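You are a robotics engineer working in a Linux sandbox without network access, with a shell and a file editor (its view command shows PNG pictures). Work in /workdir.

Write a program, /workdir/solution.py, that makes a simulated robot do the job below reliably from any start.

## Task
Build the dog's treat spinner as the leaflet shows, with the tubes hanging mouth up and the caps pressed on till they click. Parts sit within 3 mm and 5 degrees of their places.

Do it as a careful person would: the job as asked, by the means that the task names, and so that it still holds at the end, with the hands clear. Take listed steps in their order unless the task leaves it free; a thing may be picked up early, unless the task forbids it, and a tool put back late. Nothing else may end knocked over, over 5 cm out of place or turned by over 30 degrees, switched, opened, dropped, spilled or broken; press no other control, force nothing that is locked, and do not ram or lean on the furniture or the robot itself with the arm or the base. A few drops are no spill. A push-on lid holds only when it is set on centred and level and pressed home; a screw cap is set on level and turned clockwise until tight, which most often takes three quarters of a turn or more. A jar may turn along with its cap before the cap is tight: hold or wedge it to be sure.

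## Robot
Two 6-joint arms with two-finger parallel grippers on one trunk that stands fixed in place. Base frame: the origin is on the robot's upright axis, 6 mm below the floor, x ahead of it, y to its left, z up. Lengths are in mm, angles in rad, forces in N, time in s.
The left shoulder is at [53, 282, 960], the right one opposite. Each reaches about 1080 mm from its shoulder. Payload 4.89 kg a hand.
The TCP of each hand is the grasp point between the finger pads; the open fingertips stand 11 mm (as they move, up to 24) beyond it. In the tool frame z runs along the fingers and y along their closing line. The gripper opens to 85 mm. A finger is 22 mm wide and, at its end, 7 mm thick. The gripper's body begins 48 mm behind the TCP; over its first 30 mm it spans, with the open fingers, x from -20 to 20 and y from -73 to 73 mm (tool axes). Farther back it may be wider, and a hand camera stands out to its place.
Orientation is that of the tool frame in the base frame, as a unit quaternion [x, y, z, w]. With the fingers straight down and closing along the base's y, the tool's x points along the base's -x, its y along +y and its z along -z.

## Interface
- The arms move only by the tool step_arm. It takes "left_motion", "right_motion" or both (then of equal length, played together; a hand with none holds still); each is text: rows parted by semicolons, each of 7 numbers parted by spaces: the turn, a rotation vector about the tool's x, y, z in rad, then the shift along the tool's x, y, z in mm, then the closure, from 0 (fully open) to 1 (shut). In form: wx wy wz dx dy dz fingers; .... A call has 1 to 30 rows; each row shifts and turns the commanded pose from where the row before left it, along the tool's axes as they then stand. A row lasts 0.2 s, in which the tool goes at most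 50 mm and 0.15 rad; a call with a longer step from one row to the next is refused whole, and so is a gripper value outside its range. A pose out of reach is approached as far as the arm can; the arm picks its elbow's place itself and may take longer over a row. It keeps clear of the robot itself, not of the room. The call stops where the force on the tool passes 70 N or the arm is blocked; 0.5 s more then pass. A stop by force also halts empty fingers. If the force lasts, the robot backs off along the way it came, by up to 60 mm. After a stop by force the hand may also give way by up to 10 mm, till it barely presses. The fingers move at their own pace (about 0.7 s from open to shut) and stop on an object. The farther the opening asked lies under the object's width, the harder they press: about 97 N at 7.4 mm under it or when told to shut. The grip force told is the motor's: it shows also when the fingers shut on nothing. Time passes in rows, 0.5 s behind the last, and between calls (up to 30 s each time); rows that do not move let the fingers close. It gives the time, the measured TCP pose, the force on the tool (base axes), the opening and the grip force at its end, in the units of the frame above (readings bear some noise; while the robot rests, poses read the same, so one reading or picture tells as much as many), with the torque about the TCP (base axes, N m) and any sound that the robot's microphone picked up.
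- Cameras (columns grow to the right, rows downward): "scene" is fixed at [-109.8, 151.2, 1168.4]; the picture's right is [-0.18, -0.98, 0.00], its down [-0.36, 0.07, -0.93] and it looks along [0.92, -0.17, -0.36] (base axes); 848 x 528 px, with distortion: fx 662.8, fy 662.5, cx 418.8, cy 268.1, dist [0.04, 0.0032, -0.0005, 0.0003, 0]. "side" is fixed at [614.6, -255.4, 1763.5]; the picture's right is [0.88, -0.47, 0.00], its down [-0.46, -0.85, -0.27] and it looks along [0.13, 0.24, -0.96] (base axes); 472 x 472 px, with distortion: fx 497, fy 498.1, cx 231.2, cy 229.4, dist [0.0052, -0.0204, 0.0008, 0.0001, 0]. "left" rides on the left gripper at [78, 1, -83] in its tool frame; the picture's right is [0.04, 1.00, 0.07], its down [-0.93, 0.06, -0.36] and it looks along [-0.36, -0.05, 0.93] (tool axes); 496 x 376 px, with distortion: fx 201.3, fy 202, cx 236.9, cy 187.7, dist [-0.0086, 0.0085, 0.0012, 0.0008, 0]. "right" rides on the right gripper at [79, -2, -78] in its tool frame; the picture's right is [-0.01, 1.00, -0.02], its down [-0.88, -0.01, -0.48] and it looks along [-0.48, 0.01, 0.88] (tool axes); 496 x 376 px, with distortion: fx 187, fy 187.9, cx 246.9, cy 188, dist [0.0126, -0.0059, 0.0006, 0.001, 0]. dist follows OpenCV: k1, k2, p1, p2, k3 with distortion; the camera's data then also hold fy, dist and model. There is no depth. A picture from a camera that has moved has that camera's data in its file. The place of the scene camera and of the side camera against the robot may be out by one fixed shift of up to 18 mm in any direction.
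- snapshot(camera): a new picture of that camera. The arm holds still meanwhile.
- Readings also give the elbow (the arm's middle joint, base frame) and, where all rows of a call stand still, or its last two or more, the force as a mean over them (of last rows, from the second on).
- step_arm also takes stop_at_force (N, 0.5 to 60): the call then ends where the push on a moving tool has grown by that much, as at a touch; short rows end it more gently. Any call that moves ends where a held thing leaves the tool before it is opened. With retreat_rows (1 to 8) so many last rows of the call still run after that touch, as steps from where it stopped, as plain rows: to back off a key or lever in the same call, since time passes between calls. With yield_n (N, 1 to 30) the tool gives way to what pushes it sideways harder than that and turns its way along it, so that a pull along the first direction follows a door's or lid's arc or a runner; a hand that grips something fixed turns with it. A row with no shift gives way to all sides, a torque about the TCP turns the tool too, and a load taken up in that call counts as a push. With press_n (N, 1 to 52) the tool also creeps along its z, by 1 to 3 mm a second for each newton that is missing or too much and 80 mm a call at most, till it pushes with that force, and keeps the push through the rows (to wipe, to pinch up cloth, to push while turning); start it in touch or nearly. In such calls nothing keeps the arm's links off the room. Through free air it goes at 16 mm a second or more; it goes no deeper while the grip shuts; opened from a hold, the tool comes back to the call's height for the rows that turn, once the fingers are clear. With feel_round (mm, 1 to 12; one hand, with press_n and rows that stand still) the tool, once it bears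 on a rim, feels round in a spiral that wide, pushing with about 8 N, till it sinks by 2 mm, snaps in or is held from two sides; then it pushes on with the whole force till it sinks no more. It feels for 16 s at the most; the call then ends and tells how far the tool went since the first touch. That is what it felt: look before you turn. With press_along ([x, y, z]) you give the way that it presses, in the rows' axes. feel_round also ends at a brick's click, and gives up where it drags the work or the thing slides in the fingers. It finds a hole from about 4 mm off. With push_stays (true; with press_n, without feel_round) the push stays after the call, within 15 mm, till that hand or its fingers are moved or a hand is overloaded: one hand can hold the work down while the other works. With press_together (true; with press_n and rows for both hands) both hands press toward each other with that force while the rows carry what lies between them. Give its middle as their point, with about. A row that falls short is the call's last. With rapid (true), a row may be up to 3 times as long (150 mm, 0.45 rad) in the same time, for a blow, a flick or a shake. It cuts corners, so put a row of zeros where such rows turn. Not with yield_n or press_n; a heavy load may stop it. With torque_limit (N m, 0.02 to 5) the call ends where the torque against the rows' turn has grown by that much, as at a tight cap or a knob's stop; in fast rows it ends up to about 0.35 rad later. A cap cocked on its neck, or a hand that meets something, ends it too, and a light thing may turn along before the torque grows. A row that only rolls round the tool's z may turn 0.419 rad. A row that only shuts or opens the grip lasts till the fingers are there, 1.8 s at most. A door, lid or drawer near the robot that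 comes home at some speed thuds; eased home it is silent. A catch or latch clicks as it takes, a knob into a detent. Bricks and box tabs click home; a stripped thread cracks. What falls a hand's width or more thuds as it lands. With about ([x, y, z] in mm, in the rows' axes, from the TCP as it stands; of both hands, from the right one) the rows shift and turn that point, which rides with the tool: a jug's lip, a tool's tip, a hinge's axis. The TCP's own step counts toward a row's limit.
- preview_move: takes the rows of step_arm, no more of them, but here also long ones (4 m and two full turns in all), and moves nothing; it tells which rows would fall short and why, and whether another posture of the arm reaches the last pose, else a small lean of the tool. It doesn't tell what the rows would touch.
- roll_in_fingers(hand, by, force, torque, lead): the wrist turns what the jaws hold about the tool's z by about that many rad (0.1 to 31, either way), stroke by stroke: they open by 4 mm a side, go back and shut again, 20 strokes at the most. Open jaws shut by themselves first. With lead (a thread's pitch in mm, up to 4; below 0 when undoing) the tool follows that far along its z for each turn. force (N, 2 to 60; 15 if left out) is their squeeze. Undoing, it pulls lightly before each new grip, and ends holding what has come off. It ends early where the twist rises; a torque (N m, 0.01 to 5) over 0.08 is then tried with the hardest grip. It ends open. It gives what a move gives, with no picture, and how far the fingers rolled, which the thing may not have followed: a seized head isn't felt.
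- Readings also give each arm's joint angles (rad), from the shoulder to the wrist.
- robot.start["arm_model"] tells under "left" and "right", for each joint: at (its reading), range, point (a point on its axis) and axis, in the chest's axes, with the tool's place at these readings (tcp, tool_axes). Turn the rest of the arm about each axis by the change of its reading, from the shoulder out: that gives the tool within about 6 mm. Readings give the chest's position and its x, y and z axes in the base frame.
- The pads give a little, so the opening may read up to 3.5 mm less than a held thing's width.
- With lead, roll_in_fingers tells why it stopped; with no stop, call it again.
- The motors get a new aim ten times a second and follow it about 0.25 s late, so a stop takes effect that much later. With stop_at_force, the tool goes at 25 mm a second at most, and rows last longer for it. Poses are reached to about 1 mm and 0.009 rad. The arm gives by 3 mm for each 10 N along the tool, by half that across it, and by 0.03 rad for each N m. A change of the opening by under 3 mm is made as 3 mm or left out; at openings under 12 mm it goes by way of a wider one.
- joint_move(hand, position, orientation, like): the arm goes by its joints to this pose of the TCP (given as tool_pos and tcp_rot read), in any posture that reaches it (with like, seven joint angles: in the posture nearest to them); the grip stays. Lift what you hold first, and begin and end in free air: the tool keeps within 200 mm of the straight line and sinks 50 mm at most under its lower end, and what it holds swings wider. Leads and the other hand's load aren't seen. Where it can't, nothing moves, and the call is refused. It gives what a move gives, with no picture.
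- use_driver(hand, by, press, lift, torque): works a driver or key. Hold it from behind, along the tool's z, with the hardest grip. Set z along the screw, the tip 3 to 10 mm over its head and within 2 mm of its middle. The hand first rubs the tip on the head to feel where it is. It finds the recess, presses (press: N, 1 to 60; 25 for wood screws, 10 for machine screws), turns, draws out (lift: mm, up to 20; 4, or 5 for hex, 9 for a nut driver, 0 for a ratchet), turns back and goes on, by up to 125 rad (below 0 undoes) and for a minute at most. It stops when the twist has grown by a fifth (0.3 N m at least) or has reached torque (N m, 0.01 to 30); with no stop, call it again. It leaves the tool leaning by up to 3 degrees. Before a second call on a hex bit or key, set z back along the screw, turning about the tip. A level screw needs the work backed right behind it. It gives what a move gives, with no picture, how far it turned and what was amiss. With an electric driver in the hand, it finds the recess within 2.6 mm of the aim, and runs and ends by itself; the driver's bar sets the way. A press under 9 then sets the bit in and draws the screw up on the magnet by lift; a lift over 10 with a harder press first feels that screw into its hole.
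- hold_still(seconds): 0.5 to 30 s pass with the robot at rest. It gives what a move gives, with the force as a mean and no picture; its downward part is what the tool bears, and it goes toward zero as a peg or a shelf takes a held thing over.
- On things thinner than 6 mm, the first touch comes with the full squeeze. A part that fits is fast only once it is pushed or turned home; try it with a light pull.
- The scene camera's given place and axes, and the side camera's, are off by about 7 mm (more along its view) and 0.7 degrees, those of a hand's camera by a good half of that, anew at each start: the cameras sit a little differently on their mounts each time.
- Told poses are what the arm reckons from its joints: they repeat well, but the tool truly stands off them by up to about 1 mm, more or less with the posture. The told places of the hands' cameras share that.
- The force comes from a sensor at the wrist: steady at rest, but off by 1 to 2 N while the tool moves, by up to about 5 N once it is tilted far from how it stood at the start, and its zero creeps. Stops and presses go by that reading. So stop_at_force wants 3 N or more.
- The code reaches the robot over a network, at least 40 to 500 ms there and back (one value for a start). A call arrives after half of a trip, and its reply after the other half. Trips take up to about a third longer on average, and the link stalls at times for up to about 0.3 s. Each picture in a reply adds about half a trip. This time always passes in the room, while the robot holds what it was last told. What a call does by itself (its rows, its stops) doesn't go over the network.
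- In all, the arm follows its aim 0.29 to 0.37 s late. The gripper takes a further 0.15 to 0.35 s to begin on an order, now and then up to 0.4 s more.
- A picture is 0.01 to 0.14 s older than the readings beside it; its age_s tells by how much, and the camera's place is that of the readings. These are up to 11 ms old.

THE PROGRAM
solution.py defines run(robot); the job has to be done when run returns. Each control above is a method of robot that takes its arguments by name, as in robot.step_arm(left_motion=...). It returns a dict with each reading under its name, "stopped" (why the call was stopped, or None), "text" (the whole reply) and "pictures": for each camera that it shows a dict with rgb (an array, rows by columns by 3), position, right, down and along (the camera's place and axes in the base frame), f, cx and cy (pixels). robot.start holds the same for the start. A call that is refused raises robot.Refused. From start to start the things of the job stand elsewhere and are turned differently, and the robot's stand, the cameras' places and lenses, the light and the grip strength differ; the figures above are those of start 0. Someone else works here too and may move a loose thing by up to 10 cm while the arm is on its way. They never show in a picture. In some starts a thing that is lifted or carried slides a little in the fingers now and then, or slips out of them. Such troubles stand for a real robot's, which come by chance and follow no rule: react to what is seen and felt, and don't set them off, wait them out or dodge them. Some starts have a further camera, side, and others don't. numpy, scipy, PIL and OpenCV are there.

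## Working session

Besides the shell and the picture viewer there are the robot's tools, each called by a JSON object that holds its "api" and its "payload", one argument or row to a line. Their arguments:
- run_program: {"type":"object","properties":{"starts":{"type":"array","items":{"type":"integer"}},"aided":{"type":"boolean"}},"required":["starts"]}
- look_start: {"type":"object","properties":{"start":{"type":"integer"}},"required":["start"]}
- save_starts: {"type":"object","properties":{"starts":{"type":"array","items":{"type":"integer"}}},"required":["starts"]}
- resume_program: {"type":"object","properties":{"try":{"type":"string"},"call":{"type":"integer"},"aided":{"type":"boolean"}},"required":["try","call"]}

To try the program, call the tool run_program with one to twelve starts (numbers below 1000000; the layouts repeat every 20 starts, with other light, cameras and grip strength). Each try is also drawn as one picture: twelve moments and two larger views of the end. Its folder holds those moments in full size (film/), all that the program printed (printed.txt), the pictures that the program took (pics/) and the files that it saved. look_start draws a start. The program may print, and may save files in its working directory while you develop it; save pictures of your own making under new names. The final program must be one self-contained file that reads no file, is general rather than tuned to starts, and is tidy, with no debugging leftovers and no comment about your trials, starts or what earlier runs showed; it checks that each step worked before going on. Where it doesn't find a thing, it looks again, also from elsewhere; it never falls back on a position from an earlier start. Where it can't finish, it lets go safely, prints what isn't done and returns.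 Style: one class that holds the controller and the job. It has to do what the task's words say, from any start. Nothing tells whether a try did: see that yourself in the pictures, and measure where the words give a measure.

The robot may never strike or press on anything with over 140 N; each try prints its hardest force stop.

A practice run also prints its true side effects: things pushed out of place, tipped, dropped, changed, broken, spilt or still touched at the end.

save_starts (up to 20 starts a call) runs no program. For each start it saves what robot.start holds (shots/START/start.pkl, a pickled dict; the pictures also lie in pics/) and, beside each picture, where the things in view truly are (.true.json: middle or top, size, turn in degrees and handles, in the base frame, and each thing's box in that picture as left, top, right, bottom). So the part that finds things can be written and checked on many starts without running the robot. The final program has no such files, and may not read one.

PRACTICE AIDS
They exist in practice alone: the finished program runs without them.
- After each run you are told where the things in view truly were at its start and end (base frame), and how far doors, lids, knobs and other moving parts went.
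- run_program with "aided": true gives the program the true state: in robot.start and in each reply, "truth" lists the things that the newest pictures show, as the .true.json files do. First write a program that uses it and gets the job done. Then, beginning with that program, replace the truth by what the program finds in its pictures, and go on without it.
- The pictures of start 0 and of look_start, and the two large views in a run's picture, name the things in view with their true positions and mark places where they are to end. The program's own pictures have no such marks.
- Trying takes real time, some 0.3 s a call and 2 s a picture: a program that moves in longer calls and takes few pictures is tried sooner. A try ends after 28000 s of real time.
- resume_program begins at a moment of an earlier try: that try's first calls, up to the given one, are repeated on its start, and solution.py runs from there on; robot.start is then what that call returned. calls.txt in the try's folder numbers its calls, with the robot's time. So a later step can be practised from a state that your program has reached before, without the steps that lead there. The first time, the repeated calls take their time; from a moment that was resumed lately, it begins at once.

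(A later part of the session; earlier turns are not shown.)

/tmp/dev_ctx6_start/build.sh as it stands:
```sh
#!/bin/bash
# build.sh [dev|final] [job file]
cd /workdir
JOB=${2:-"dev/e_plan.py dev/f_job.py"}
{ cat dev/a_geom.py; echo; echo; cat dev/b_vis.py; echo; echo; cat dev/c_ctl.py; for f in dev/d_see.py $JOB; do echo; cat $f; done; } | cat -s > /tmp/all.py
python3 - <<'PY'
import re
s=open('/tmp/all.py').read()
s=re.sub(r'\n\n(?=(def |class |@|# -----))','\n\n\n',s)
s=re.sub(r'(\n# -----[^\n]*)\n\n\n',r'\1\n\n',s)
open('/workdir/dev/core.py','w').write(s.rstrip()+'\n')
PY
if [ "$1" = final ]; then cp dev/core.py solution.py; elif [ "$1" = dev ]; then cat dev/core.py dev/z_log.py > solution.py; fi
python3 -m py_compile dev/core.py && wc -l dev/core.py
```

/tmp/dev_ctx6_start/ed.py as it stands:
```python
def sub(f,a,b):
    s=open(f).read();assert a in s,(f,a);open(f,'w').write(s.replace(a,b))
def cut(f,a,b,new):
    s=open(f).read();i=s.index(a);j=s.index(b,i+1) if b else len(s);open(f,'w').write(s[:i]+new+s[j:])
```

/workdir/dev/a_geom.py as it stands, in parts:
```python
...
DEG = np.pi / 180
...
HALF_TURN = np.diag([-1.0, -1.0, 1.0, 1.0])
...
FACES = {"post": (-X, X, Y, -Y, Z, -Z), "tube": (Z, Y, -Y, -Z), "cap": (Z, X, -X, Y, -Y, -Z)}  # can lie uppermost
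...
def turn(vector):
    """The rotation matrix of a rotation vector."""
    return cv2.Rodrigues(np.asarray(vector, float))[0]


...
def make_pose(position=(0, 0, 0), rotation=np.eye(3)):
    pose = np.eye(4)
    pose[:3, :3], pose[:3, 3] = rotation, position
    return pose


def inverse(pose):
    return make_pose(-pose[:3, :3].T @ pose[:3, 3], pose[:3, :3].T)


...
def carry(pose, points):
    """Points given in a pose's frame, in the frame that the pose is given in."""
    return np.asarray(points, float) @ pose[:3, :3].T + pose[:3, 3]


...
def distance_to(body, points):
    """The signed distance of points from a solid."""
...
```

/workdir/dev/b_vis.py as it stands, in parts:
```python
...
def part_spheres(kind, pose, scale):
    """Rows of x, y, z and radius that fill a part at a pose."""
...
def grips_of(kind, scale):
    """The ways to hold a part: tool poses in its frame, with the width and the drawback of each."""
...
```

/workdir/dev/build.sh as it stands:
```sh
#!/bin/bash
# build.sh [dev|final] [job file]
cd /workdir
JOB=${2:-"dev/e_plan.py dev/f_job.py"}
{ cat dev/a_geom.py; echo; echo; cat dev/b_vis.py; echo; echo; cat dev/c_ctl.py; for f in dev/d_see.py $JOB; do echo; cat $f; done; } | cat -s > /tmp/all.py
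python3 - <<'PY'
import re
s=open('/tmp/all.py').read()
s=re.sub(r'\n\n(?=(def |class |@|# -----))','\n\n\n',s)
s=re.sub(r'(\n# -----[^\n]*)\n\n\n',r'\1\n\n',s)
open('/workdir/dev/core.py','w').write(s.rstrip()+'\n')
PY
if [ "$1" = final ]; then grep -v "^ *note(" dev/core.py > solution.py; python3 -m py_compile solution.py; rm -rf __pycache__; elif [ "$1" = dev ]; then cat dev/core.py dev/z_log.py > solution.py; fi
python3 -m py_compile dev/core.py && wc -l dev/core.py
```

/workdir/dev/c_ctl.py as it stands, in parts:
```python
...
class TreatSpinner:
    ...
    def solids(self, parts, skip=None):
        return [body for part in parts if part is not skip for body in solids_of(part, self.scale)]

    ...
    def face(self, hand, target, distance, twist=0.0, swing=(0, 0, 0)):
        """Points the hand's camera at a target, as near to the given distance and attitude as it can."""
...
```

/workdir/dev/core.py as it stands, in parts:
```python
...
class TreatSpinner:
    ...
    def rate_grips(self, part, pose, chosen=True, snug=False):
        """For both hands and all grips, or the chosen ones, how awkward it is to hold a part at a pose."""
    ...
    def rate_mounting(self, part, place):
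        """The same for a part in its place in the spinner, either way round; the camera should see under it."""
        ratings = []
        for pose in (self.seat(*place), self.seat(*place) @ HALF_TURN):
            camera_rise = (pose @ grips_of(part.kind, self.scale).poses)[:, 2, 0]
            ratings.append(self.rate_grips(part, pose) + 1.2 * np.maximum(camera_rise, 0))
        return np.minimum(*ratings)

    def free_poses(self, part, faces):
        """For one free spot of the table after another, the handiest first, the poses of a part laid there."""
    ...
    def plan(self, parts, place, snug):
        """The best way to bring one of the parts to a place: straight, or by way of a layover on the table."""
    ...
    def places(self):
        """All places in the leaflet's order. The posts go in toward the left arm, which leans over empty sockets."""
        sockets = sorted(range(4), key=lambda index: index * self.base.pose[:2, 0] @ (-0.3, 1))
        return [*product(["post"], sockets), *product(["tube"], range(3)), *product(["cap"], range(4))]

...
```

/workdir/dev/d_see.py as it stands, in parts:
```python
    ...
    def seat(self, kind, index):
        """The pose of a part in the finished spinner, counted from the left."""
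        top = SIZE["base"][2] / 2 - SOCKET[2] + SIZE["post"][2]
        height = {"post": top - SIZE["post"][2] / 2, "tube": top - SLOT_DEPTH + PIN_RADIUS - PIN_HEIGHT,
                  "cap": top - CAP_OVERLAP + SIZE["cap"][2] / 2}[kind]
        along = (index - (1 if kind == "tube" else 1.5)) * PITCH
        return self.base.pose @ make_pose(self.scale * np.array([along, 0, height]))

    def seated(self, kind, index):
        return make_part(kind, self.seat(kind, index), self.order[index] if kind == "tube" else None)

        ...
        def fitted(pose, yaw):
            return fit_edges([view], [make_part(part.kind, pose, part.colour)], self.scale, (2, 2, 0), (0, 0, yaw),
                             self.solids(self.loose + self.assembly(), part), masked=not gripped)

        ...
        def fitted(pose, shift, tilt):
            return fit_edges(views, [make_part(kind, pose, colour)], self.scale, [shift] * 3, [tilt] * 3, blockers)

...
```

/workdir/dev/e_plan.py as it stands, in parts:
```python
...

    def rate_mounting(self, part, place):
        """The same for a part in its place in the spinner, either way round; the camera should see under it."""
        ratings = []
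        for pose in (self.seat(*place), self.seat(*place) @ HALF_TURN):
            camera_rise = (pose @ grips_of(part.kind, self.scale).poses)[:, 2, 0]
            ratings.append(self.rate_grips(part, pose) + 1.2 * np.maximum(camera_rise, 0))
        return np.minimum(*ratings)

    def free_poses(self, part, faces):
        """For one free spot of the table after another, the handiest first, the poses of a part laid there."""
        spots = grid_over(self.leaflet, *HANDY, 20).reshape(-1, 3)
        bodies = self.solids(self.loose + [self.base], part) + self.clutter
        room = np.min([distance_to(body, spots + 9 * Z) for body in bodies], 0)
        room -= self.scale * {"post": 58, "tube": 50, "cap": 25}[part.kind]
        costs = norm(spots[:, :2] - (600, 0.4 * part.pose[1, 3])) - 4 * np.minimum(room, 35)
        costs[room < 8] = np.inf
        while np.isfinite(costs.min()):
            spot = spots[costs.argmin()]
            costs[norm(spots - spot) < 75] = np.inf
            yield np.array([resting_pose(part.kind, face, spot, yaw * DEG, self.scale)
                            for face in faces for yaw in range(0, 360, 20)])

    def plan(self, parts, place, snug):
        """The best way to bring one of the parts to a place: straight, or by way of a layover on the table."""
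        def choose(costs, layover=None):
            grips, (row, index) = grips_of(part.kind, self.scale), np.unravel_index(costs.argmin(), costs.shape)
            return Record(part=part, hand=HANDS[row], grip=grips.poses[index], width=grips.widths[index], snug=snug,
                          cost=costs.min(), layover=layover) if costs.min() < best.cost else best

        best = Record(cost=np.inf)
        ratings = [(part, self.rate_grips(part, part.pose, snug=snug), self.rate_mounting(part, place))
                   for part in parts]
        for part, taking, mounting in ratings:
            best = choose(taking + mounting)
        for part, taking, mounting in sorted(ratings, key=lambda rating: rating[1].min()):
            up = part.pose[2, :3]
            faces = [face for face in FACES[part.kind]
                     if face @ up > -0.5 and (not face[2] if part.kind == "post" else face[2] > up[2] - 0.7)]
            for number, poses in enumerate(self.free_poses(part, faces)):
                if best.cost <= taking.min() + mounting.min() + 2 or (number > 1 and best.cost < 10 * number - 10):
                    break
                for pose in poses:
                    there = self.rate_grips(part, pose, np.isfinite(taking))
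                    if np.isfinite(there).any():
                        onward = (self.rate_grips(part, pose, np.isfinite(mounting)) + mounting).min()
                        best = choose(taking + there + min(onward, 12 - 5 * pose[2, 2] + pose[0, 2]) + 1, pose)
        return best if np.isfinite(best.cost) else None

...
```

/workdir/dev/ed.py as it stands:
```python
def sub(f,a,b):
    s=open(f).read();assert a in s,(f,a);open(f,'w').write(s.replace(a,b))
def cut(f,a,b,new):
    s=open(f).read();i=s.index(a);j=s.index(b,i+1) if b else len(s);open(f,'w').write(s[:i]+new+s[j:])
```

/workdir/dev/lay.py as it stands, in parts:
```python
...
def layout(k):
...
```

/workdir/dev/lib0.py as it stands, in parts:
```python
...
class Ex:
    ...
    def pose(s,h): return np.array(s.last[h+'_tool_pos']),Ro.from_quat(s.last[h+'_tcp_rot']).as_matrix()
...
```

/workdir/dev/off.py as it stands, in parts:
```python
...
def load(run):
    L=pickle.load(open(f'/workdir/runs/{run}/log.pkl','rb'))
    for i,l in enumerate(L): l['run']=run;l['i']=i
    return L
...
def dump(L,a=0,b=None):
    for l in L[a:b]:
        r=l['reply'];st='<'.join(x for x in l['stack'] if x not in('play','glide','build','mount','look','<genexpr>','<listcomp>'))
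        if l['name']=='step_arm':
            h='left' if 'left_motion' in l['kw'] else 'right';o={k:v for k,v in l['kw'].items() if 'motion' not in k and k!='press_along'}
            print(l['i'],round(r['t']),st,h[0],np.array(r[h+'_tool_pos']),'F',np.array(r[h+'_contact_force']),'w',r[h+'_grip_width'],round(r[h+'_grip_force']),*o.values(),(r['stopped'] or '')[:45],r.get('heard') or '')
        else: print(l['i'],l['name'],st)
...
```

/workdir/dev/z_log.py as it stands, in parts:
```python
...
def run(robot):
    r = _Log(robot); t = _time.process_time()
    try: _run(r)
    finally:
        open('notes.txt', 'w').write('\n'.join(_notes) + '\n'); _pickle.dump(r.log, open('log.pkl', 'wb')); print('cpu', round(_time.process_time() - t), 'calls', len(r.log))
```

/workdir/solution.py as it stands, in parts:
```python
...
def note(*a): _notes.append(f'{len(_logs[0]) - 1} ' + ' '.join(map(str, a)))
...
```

```bash
cd /workdir/dev; export OMP_NUM_THREADS=1; ls ../runs/007_start1[02]; ls ../shots/3; cat > mc2.py <<'E'
from lay import *
def case(seed):
    R=np.random.default_rng(seed);k=[0,1,2,3,4,5,6,7,8,9,11,13,14,15,16,17,18,19][seed%18];s=layout(k)
    c=s.base.pose[:3,3].copy();M=make_pose(c+(R.uniform(-50,50),R.uniform(-90,90),0),turn(R.uniform(-10,10)*DEG*Z))@make_pose(-c)
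    s.leaflet=M@s.leaflet;s.base.pose=M@s.base.pose
    for b in s.clutter: b.pose=M@b.pose
    for p in s.loose:
        p.pose=M@p.pose
        for _ in range(10):
            q=p.pose.copy();q[:3,:3]=turn(R.uniform(-1,1)*(.4 if p.kind=='post' else 3.2)*Z)@q[:3,:3];b=part_spheres(p.kind,q,s.scale)
            if min((distance_to(x,b[:,:3])-b[:,3]).min() for x in s.solids(s.loose+[s.base],p))>15: p.pose=q;break
    return k,s
if __name__=='__main__':
  for seed in eval(sys.argv[1]):
    k,s=case(seed);out=[];t=time.time();worst=0
    for place in s.places():
        w=s.seated(*place);o=''
        for n in range(4):
            parts=[p for p in s.loose if (p.kind,p.colour)==(w.kind,w.colour)]
            if not parts: o='none';break
            p=s.plan(parts,place,False) or s.plan(parts,place,True)
            if not p: o+='FAIL';break
            o+='S'*p.snug+f"{p.hand[0]}{p.cost:.0f}";worst=max(worst,p.cost)
            if p.layover is None: s.loose=[q for q in s.loose if q is not p.part];break
            p.part.pose=p.layover;o+='>'
        s.fitted.append(place);out.append(o)
    bad=any('FAIL' in o or 'S' in o or o.endswith('>') for o in out) or worst>9
    print(seed,k,s.base.pose[:2,3].round(),' '.join(out) if bad else 'ok',flush=True)
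E
(python3 mc2.py "range(0,72,2)" > /tmp/a.txt 2>&1 & python3 mc2.py "range(1,72,2)" > /tmp/b.txt 2>&1; wait); cat /tmp/a.txt /tmp/b.txt | grep -c ok; cat /tmp/a.txt /tmp/b.txt | grep -v ok$ | cut -c1-160
```

```text
../runs/007_start10:
calls.txt
film.png
log.pkl
printed.txt
solution.py

../runs/007_start12:
calls.txt
film.png
log.pkl
printed.txt
solution.py
pics
start.pkl
70
66 14 [955.  67.] l3>r2 l3>r2 l13>l12>l12>l12> l12>l12>l12>l12> l1 l3 r1 FAIL FAIL r3 r2
39 3 [921.  87.] l3>r2 l3>r2 l5>r3 l13>l12>l12>l12> r3>l1 l1 r1 FAIL r4 r2 r1
```

```bash
cd /workdir/dev; export OMP_NUM_THREADS=1; cat > t21.py <<'E'
from mc2 import *
for seed in (39,66):
    k,s=case(seed);print(seed,'leaflet yaw',yaw(s.leaflet).round(),'base in leaflet',carry(inverse(s.leaflet),s.base.pose[:3,3]).round(),s.leaflet[:3,3].round())
    s.loose=[]
    for place in s.places():
        part=s.seated(*place);o=[]
        for snug in (False,True):
            c=np.minimum(*[s.rate_grips(part,p,snug=snug) for p in (s.seat(*place),s.seat(*place)@HALF_TURN)]);o.append((np.isfinite(c).sum(1),c.min(1).round(1)))
        print(place,part.pose[:3,3].round(),o);s.fitted.append(place)
E
python3 t21.py
```

```text
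39 leaflet yaw -99.0 base in leaflet [ 123. -204.   16.] [1142.  176.  736.]
('post', 3) [892. -27. 803.] [(array([ 48, 368]), array([0.8, 0.4])), (array([ 90, 368]), array([0.9, 0.5]))]
('post', 2) [911.  49. 803.] [(array([ 62, 196]), array([0.8, 0.7])), (array([ 62, 208]), array([0.9, 0.8]))]
('post', 1) [931. 125. 803.] [(array([62, 28]), array([0.8, 1.3])), (array([62, 64]), array([0.9, 1.4]))]
('post', 0) [950. 202. 803.] [(array([62,  0]), array([0.8, inf])), (array([62,  0]), array([0.9, inf]))]
('tube', 0) [941. 163. 822.] [(array([22,  2]), array([0.9, 1.8])), (array([22,  0]), array([1.6, inf]))]
('tube', 1) [921.  87. 822.] [(array([14, 14]), array([0.8, 0.8])), (array([14, 10]), array([1.2, 0.9]))]
('tube', 2) [902.  11. 822.] [(array([10, 64]), array([0.8, 0.3])), (array([10, 52]), array([1.5, 0.5]))]
('cap', 0) [950. 202. 858.] [(array([0, 0]), array([inf, inf])), (array([2, 0]), array([3.8, inf]))]
('cap', 1) [931. 125. 858.] [(array([ 0, 38]), array([inf, 1.6])), (array([ 2, 40]), array([3.8, 2.6]))]
('cap', 2) [911.  49. 858.] [(array([  0, 184]), array([inf, 0.9])), (array([  2, 184]), array([4. , 1.8]))]
('cap', 3) [892. -27. 858.] [(array([  0, 276]), array([inf, 0.7])), (array([  2, 280]), array([4.4, 1.4]))]
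66 leaflet yaw -105.0 base in leaflet [ 119. -205.   17.] [1183.  131.  737.]
('post', 3) [945. -60. 809.] [(array([ 28, 222]), array([1.2, 1. ])), (array([ 46, 254]), array([1.4, 1.1]))]
('post', 2) [952.  25. 809.] [(array([ 40, 118]), array([1.1, 1.2])), (array([ 40, 128]), array([1.3, 1.4]))]
('post', 1) [959. 109. 809.] [(array([40, 20]), array([0.9, 2.6])), (array([40, 20]), array([1.1, 2.7]))]
('post', 0) [965. 193. 809.] [(array([52,  0]), array([0.8, inf])), (array([52,  0]), array([0.9, inf]))]
('tube', 0) [962. 151. 829.] [(array([12,  0]), array([0.9, inf])), (array([12,  0]), array([1.4, inf]))]
('tube', 1) [955.  67. 829.] [(array([4, 2]), array([1.1, 1.6])), (array([2, 0]), array([2.9, inf]))]
('tube', 2) [949. -17. 829.] [(array([ 2, 16]), array([1.6, 0.9])), (array([ 2, 12]), array([3.2, 1.3]))]
('cap', 0) [965. 193. 868.] [(array([0, 0]), array([inf, inf])), (array([2, 0]), array([4.1, inf]))]
('cap', 1) [959. 109. 868.] [(array([0, 0]), array([inf, inf])), (array([0, 0]), array([inf, inf]))]
('cap', 2) [952.  25. 868.] [(array([ 0, 76]), array([inf, 1.8])), (array([ 0, 88]), array([inf, 2.7]))]
('cap', 3) [945. -60. 868.] [(array([  0, 128]), array([inf, 1.2])), (array([  0, 172]), array([inf, 2.2]))]
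```

```bash
cd /workdir/dev; export OMP_NUM_THREADS=1; cat > t22.py <<'E'
from mc2 import *
k,s=case(int(sys.argv[1]))
for place in s.places()[:4]:
    w=s.seated(*place)
    for n in range(3):
        parts=[p for p in s.loose if p.kind=='post']
        p=s.plan(parts,place,False)
        print(place,p.hand,round(p.cost,1),p.part.pose[:3,3].round(),p.part.pose[:3,2].round(2),None if p.layover is None else (p.layover[:3,3].round(),p.layover[:3,2].round(2),p.layover[2,:3].round()))
        if p.layover is None: s.loose=[q for q in s.loose if q is not p.part];break
        p.part.pose=p.layover
    else:
        part=p.part;m=s.rate_mounting(part,place);G=grips_of('post',s.scale)
        for r,i in zip(*np.nonzero(np.isfinite(m))):
            g=G.poses[i]
            if i%4==0 and g[1,1]+g[0,1]>0: print('   grip',r,g[:3,3].round(),'z',g[:3,2].round(2),'y',g[:3,1].round(),m[r,i].round(1))
        for number,poses in enumerate(s.free_poses(part,FACES['post'][:4])):
            o=[(s.rate_grips(part,q,np.isfinite(m))+m).min() for q in poses]
            print(number,poses[0][:3,3].round(),np.isfinite(o).sum(),np.min(o).round(1),poses[np.argmin(o)][:3,2].round(2))
            if number>7: break
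        print([q.pose[:2,3].round().tolist() for q in s.loose])
        break
    s.fitted.append(place)
E
python3 t22.py 39
```

```text
('post', 3) left 2.8 [806. 291. 745.] [ 0.97 -0.25  0.  ] (array([733.,  91., 745.]), array([ 0.17, -0.98,  0.  ]), array([-1.,  0.,  0.]))
('post', 3) right 1.6 [733.  91. 745.] [ 0.17 -0.98  0.  ] None
('post', 2) left 2.9 [828. 383. 745.] [ 0.66 -0.75  0.  ] (array([733.,  91., 745.]), array([ 0.17, -0.98,  0.  ]), array([-1.,  0.,  0.]))
('post', 2) right 1.7 [733.  91. 745.] [ 0.17 -0.98  0.  ] None
('post', 1) left 4.6 [949. 295. 745.] [ 0.78 -0.63  0.  ] (array([733.,  91., 745.]), array([-1.,  0.,  0.]), array([-1.,  0.,  0.]))
('post', 1) right 3.1 [733.  91. 745.] [-1.  0.  0.] None
('post', 0) left 12.7 [997. 374. 745.] [ 0.92 -0.39  0.  ] (array([772., 328., 745.]), array([-1.,  0.,  0.]), array([-1.,  0.,  0.]))
('post', 0) left 12.2 [772. 328. 745.] [-1.  0.  0.] (array([733.,  91., 745.]), array([-1.,  0.,  0.]), array([-1.,  0.,  0.]))
('post', 0) left 12.2 [733.  91. 745.] [-1.  0.  0.] (array([ 701., -107.,  745.]), array([-1.,  0.,  0.]), array([-1.,  0.,  0.]))
0 [ 701. -107.  745.] 18 2.5 [0.5  0.87 0.  ]
1 [ 783. -100.  745.] 12 2.5 [-0.17  0.98  0.  ]
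2 [733.  91. 745.] 28 2.5 [0.5  0.87 0.  ]
3 [772. 328. 745.] 34 2.5 [0.5  0.87 0.  ]
4 [854. 334. 745.] 22 2.5 [0.17 0.98 0.  ]
5 [785. 406. 745.] 32 2.5 [0.17 0.98 0.  ]
6 [936. 341. 745.] 16 2.5 [-0.17  0.98  0.  ]
7 [867. 413. 745.] 20 2.5 [-0.17  0.98  0.  ]
8 [798. 485. 745.] 30 2.5 [0.17 0.98 0.  ]
[[701.0, -107.0], [926.0, -183.0], [666.0, -237.0], [810.0, -192.0], [788.0, 154.0], [821.0, 222.0], [777.0, -3.0], [689.0, 160.0]]
```

```bash
cd /workdir/dev; export OMP_NUM_THREADS=1; python3 - <<'E'
from ed import *
cut('e_plan.py','    def rate_mounting(','    def free_poses(','''    def rate_mounting(self, part, place):
        """The same for a part in its place in the spinner, either way round; the camera should see under it."""
        seats, grips = (self.seat(*place), self.seat(*place) @ HALF_TURN), grips_of(part.kind, self.scale)
        for snug in (False, True):
            costs = np.min([self.rate_grips(part, seat, snug=snug) + 1.2 * (seat @ grips.poses)[:, 2, 0].clip(0)
                            for seat in seats], 0)
            if np.isfinite(costs).any():
                break
        return costs

''')
sub('e_plan.py','''            faces = [face for face in FACES[part.kind]
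                     if face @ up > -0.5 and (not face[2] if part.kind == "post" else face[2] > up[2] - 0.7)]
''','''            faces = [face for face in FACES[part.kind] if face @ up > -0.5 and face[2] > up[2] - 0.7]
''')
sub('e_plan.py','''                        best = choose(taking + there + min(onward, 12 - 5 * pose[2, 2] + pose[0, 2]) + 1, pose)
''','''                        bother = 6 if part.kind == "post" and abs(pose[2, 2]) > 0.5 else 1
                        best = choose(taking + there + min(onward, 12 - 5 * pose[2, 2] + pose[0, 2]) + bother, pose)
''')
E
./build.sh none; python3 mc2.py "[39,66]"; (python3 lay.py "range(0,20,2)" > /tmp/a.txt 2>&1 & python3 lay.py "range(1,20,2)" > /tmp/b.txt 2>&1; wait); cat /tmp/a.txt /tmp/b.txt | cut -c1-190
```

```text
1741 dev/core.py
39 3 [921.  87.] l3>r2 l3>r2 l5>r3 l13>l9>l1 r3>l1 l1 r1 l5 r4 r2 r1
66 14 [955.  67.] l3>r2 l3>r2 l13>l9>l2 l13>l9>l2 l1 l3 r1 l5 FAIL r4 r2
0 r30:1.6 r0:2.8>r40:1.6 r30:2.5 r0:2.8>r40:1.6 r30:0.7 r10:0.2 r20:0.4 l0:0.5 l0:0.5 l0:0.5 r10:1.0 13s
2 l40:1.5 l30:2.1 l0:3.1>l40:1.5 l20:4.5>r50:2.4 r10:0.0 r10:0.0 r10:0.0 l0:0.6 r0:0.5 r0:0.5 l30:1.7 8s
4 l30:1.6 l30:1.6 l0:2.8>l40:1.6 l0:2.8>l40:1.6 r20:0.5 r20:0.4 r10:0.3 l0:0.5 l0:0.6 r0:0.8 r0:0.6 7s
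6 l40:1.6 l40:1.6 l0:2.8>l40:1.6 l0:2.8>l40:1.6 r10:0.0 r10:0.0 r10:0.0 l0:0.5 l0:0.5 l0:0.5 r0:0.5 9s
8 l40:1.6 l40:1.6 l30:1.7 l0:2.8>l40:1.6 r10:0.1 l10:0.0 r10:0.1 l0:0.5 l0:0.5 l0:0.5 r0:0.6 6s
10 l40:1.6 l30:1.7 l30:2.5 l10:3.0>l40:1.6 r20:0.4 r10:0.1 r10:0.0 l0:0.5 l0:0.5 r0:0.6 r0:0.5 8s
12 l30:1.6 l30:1.6 l30:2.4 l0:2.8>l40:1.6 r10:0.0 r10:0.1 r10:0.5 l0:0.5 r0:0.5 r0:0.5 r0:0.5 13s
14 l30:2.1 l30:1.9 l0:2.8>l40:1.5 l10:2.9>l40:1.5 l30:0.5 l30:0.9 r30:0.8 l20:0.9 l20:1.2 l30:1.9 r30:1.8 6s
16 l40:1.6 l40:1.6 l0:2.8>l40:1.6 l10:3.0>l40:1.6 l30:0.4 r20:0.2 r10:0.1 l0:0.5 l0:0.5 r0:0.7 r0:0.5 8s
18 l40:1.5 l30:1.6 l0:2.7>l40:1.5 l0:2.9>l40:1.5 r20:1.7 r10:0.1 r10:0.0 l0:0.5 l0:0.5 r0:0.5 r0:0.5 9s
1 l30:1.6 l30:2.2 l30:2.0 l30:2.3 r20:0.5 r10:0.0 r10:0.0 l0:0.5 l0:0.5 r0:0.5 l0:0.5 5s
3 l30:2.3 l30:2.6 l10:3.4>l40:2.0 l10:3.7>l40:2.2 r20:2.0>l30:0.7 l30:0.8 r30:0.7 l20:1.6 l30:1.9 r30:2.0 r20:1.3 6s
5 l40:1.6 l30:1.6 l0:2.8>l40:1.6 l0:2.8>l40:1.6 l40:1.0 r30:1.0 r30:0.7 l0:0.5 l0:0.7 l20:0.9 l30:1.4 6s
7 l0:2.8>r40:1.6 l0:2.9>r40:1.7 l10:3.4>l30:2.0 l10:3.7>l50:2.3 r20:0.4 r20:0.2 r10:0.0 r20:1.4 r20:0.9 r0:0.6 r0:0.5 16s
9 l30:1.6 l30:1.6 l0:2.8>l40:1.6 l0:2.9>l40:1.7 r10:0.0 r10:0.2 r10:0.0 l0:0.5 r0:0.5 r0:0.5 r0:0.5 14s
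11 l40:1.5 l30:1.6 l30:2.4 l0:2.7>l40:1.5 r20:0.5 r10:0.2 r10:0.0 l0:0.5 l0:0.6 r0:0.6 r0:0.5 6s
13 l40:1.6 l30:1.6 l30:2.1 l30:2.4 l10:0.2 r10:0.1 l10:0.0 l0:0.5 l0:0.5 l0:0.5 l0:0.5 6s
15 l30:1.6 l30:1.7 l30:2.6 l0:2.8>l40:1.6 r10:0.1 l10:0.0 r10:0.0 l0:0.5 l0:0.5 l0:0.5 r0:2.4>r0:0.5 11s
17 l30:1.6 l0:2.7>l40:1.5 l30:2.3 l10:2.9>l40:1.5 r10:0.2 r10:0.0 r10:0.1 l0:0.5 l0:0.5 l0:0.5 r0:0.5 17s
19 l40:1.5 l30:2.1 l30:2.2 l30:2.3 l10:0.0 r10:0.1 r10:0.0 l0:0.5 l0:0.5 r0:0.5 r10:2.2>r0:0.5 5s
```

```bash
cd /workdir; dev/build.sh dev; python3 - <<'E'
s=open('solution.py').read()
a="""            if np.isfinite(costs).any():
                break
        return costs
"""
assert a in s
open('solution.py','w').write(s.replace(a,a.replace('return costs','return costs + 12 * (part.kind == "post") * (grips.widths > 30)')))
E
```

```text
1741 dev/core.py
```

{"api": "run_program", "payload": {
  "starts": [123,134],
  "aided": true
}}

```text
start 123: the program ran to its end; ended at 2326 s after 906 calls; force stops 0; side effects: none; picture: runs/025_start123/film.png
truly, at the start (base frame, mm): spinner base middle [921.0, 80.0, 752.0], turned -97.0 degrees; forked post middle [781.0, 268.0, 745.0], turned -7.0 degrees; forked post middle [791.0, 362.0, 745.0], turned -29.0 degrees; forked post middle [922.0, 290.0, 745.0], turned -19.0 degrees; forked post middle [960.0, 374.0, 745.0], turned -15.0 degrees; treat tube middle [960.0, -188.0, 776.0], turned 52.0 degrees; treat tube middle [709.0, -274.0, 776.0], turned 80.0 degrees; treat tube middle [846.0, -211.0, 776.0], turned 151.0 degrees; keeper cap middle [780.0, 129.0, 745.0], turned -100.0 degrees; keeper cap middle [805.0, 201.0, 745.0], turned 117.0 degrees; keeper cap middle [789.0, -29.0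, 745.0], turned -34.0 degrees; keeper cap middle [681.0, 123.0, 745.0], turned 21.0 degrees; paw balm tin middle [786.0, -306.0, 751.0], turned -126.0 degrees; puppy chews box middle [713.0, -468.0, 753.0], turned -134.0 degrees; ear wipes box middle [871.0, -355.0, 749.0], turned -104.0 degrees
truly, at the end (base frame, mm): spinner base middle [921.0, 80.0, 752.0], turned -97.0 degrees; forked post middle [917.0, 40.0, 803.0], turned -96.0 degrees; forked post middle [908.0, -38.0, 803.0], turned -97.0 degrees; forked post middle [926.0, 119.0, 803.0], turned 83.0 degrees; forked post middle [935.0, 197.0, 803.0], turned 83.0 degrees; treat tube middle [930.0, 159.0, 822.0], turned 84.0 degrees; treat tube middle [921.0, 81.0, 822.0], turned 83.0 degrees; treat tube middle [912.0, 2.0, 822.0], turned -97.0 degrees; keeper cap middle [926.0, 119.0, 858.0], turned 83.0 degrees; keeper cap middle [935.0, 197.0, 858.0], turned 83.0 degrees; keeper cap middle [908.0, -38.0, 858.0], turned -97.0 degrees; keeper cap middle [917.0, 40.0, 858.0], turned 84.0 degrees; puppy chews box middle [713.0, -468.0, 753.0], turned -134.0 degrees
truly, parts that move: kitchen scale tare button slides from 0 (shut) to 2 (open) mm: -0 at the start, -0 to -0 on the way, -0 at the end; shelter carton back bottom flap turns from 90 (shut) to 0 (open) degrees: 0 at the start, 0 to 0 on the way, 0 at the end; shelter carton front bottom flap turns from 90 (shut) to 0 (open) degrees: 0 at the start, 0 to 0 on the way, 0 at the end; shelter carton left bottom flap turns from 90 (shut) to 0 (open) degrees: 0 at the start, 0 to 0 on the way, 0 at the end
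Setback: a tube slipped out of the fingers.
Setback: something is in the way beside a tube.
Setback: a cap did not go into its place.
Setback: a cap can't be mounted as it is held.
Setback: a cap did not go into its place.
Setback: a cap slipped out of the fingers.
Setback: a cap can't be mounted as it is held.
Setback: a cap does not seem to sit right.
The spinner is built.
cpu 131 calls 907

start 134: the program ran to its end; ended at 1038 s after 457 calls; force stops 0; side effects: none; picture: runs/025_start134/film.png
truly, at the start (base frame, mm): spinner base middle [913.0, 31.0, 754.0], turned 94.0 degrees; forked post middle [752.0, 216.0, 746.0], turned -2.0 degrees; forked post middle [762.0, 361.0, 746.0], turned -2.0 degrees; forked post middle [896.0, 252.0, 746.0], turned 8.0 degrees; forked post middle [926.0, 347.0, 746.0], turned -15.0 degrees; treat tube middle [700.0, -293.0, 780.0], turned 147.0 degrees; treat tube middle [928.0, -282.0, 780.0], turned 66.0 degrees; treat tube middle [816.0, -182.0, 780.0], turned 167.0 degrees; keeper cap middle [690.0, -160.0, 746.0], turned -130.0 degrees; keeper cap middle [691.0, -2.0, 746.0], turned 171.0 degrees; keeper cap middle [745.0, -126.0, 746.0], turned 69.0 degrees; keeper cap middle [847.0, -271.0, 746.0], turned -116.0 degrees; paw balm tin middle [723.0, -407.0, 751.0], turned -115.0 degrees; puppy chews box middle [699.0, -543.0, 753.0], turned -120.0 degrees
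truly, at the end (base frame, mm): spinner base middle [912.0, 31.0, 754.0], turned 93.0 degrees; forked post middle [914.0, -11.0, 809.0], turned -87.0 degrees; forked post middle [919.0, -96.0, 809.0], turned -87.0 degrees; forked post middle [910.0, 73.0, 809.0], turned -87.0 degrees; forked post middle [905.0, 157.0, 809.0], turned -87.0 degrees; treat tube middle [908.0, 116.0, 830.0], turned 93.0 degrees; treat tube middle [912.0, 30.0, 830.0], turned 93.0 degrees; treat tube middle [917.0, -55.0, 830.0], turned -87.0 degrees; keeper cap middle [914.0, -11.0, 868.0], turned -88.0 degrees; keeper cap middle [910.0, 73.0, 868.0], turned 92.0 degrees; keeper cap middle [905.0, 157.0, 868.0], turned 93.0 degrees; keeper cap middle [919.0, -96.0, 868.0], turned -87.0 degrees; puppy chews box middle [699.0, -543.0, 753.0], turned -120.0 degrees
truly, parts that move: shelter carton left wall turns from 90 (shut) to 0 (open) degrees: 2 at the start, 2 to 2 on the way, 2 at the end; shelter carton back bottom flap turns from 90 (shut) to 0 (open) degrees: 0 at the start, 0 to 0 on the way, 0 at the end; shelter carton front bottom flap turns from 90 (shut) to 0 (open) degrees: 0 at the start, 0 to 0 on the way, 0 at the end; shelter carton left bottom flap turns from 90 (shut) to 0 (open) degrees: 0 at the start, 0 to 0 on the way, 0 at the end
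The spinner is built.
cpu 47 calls 458
```

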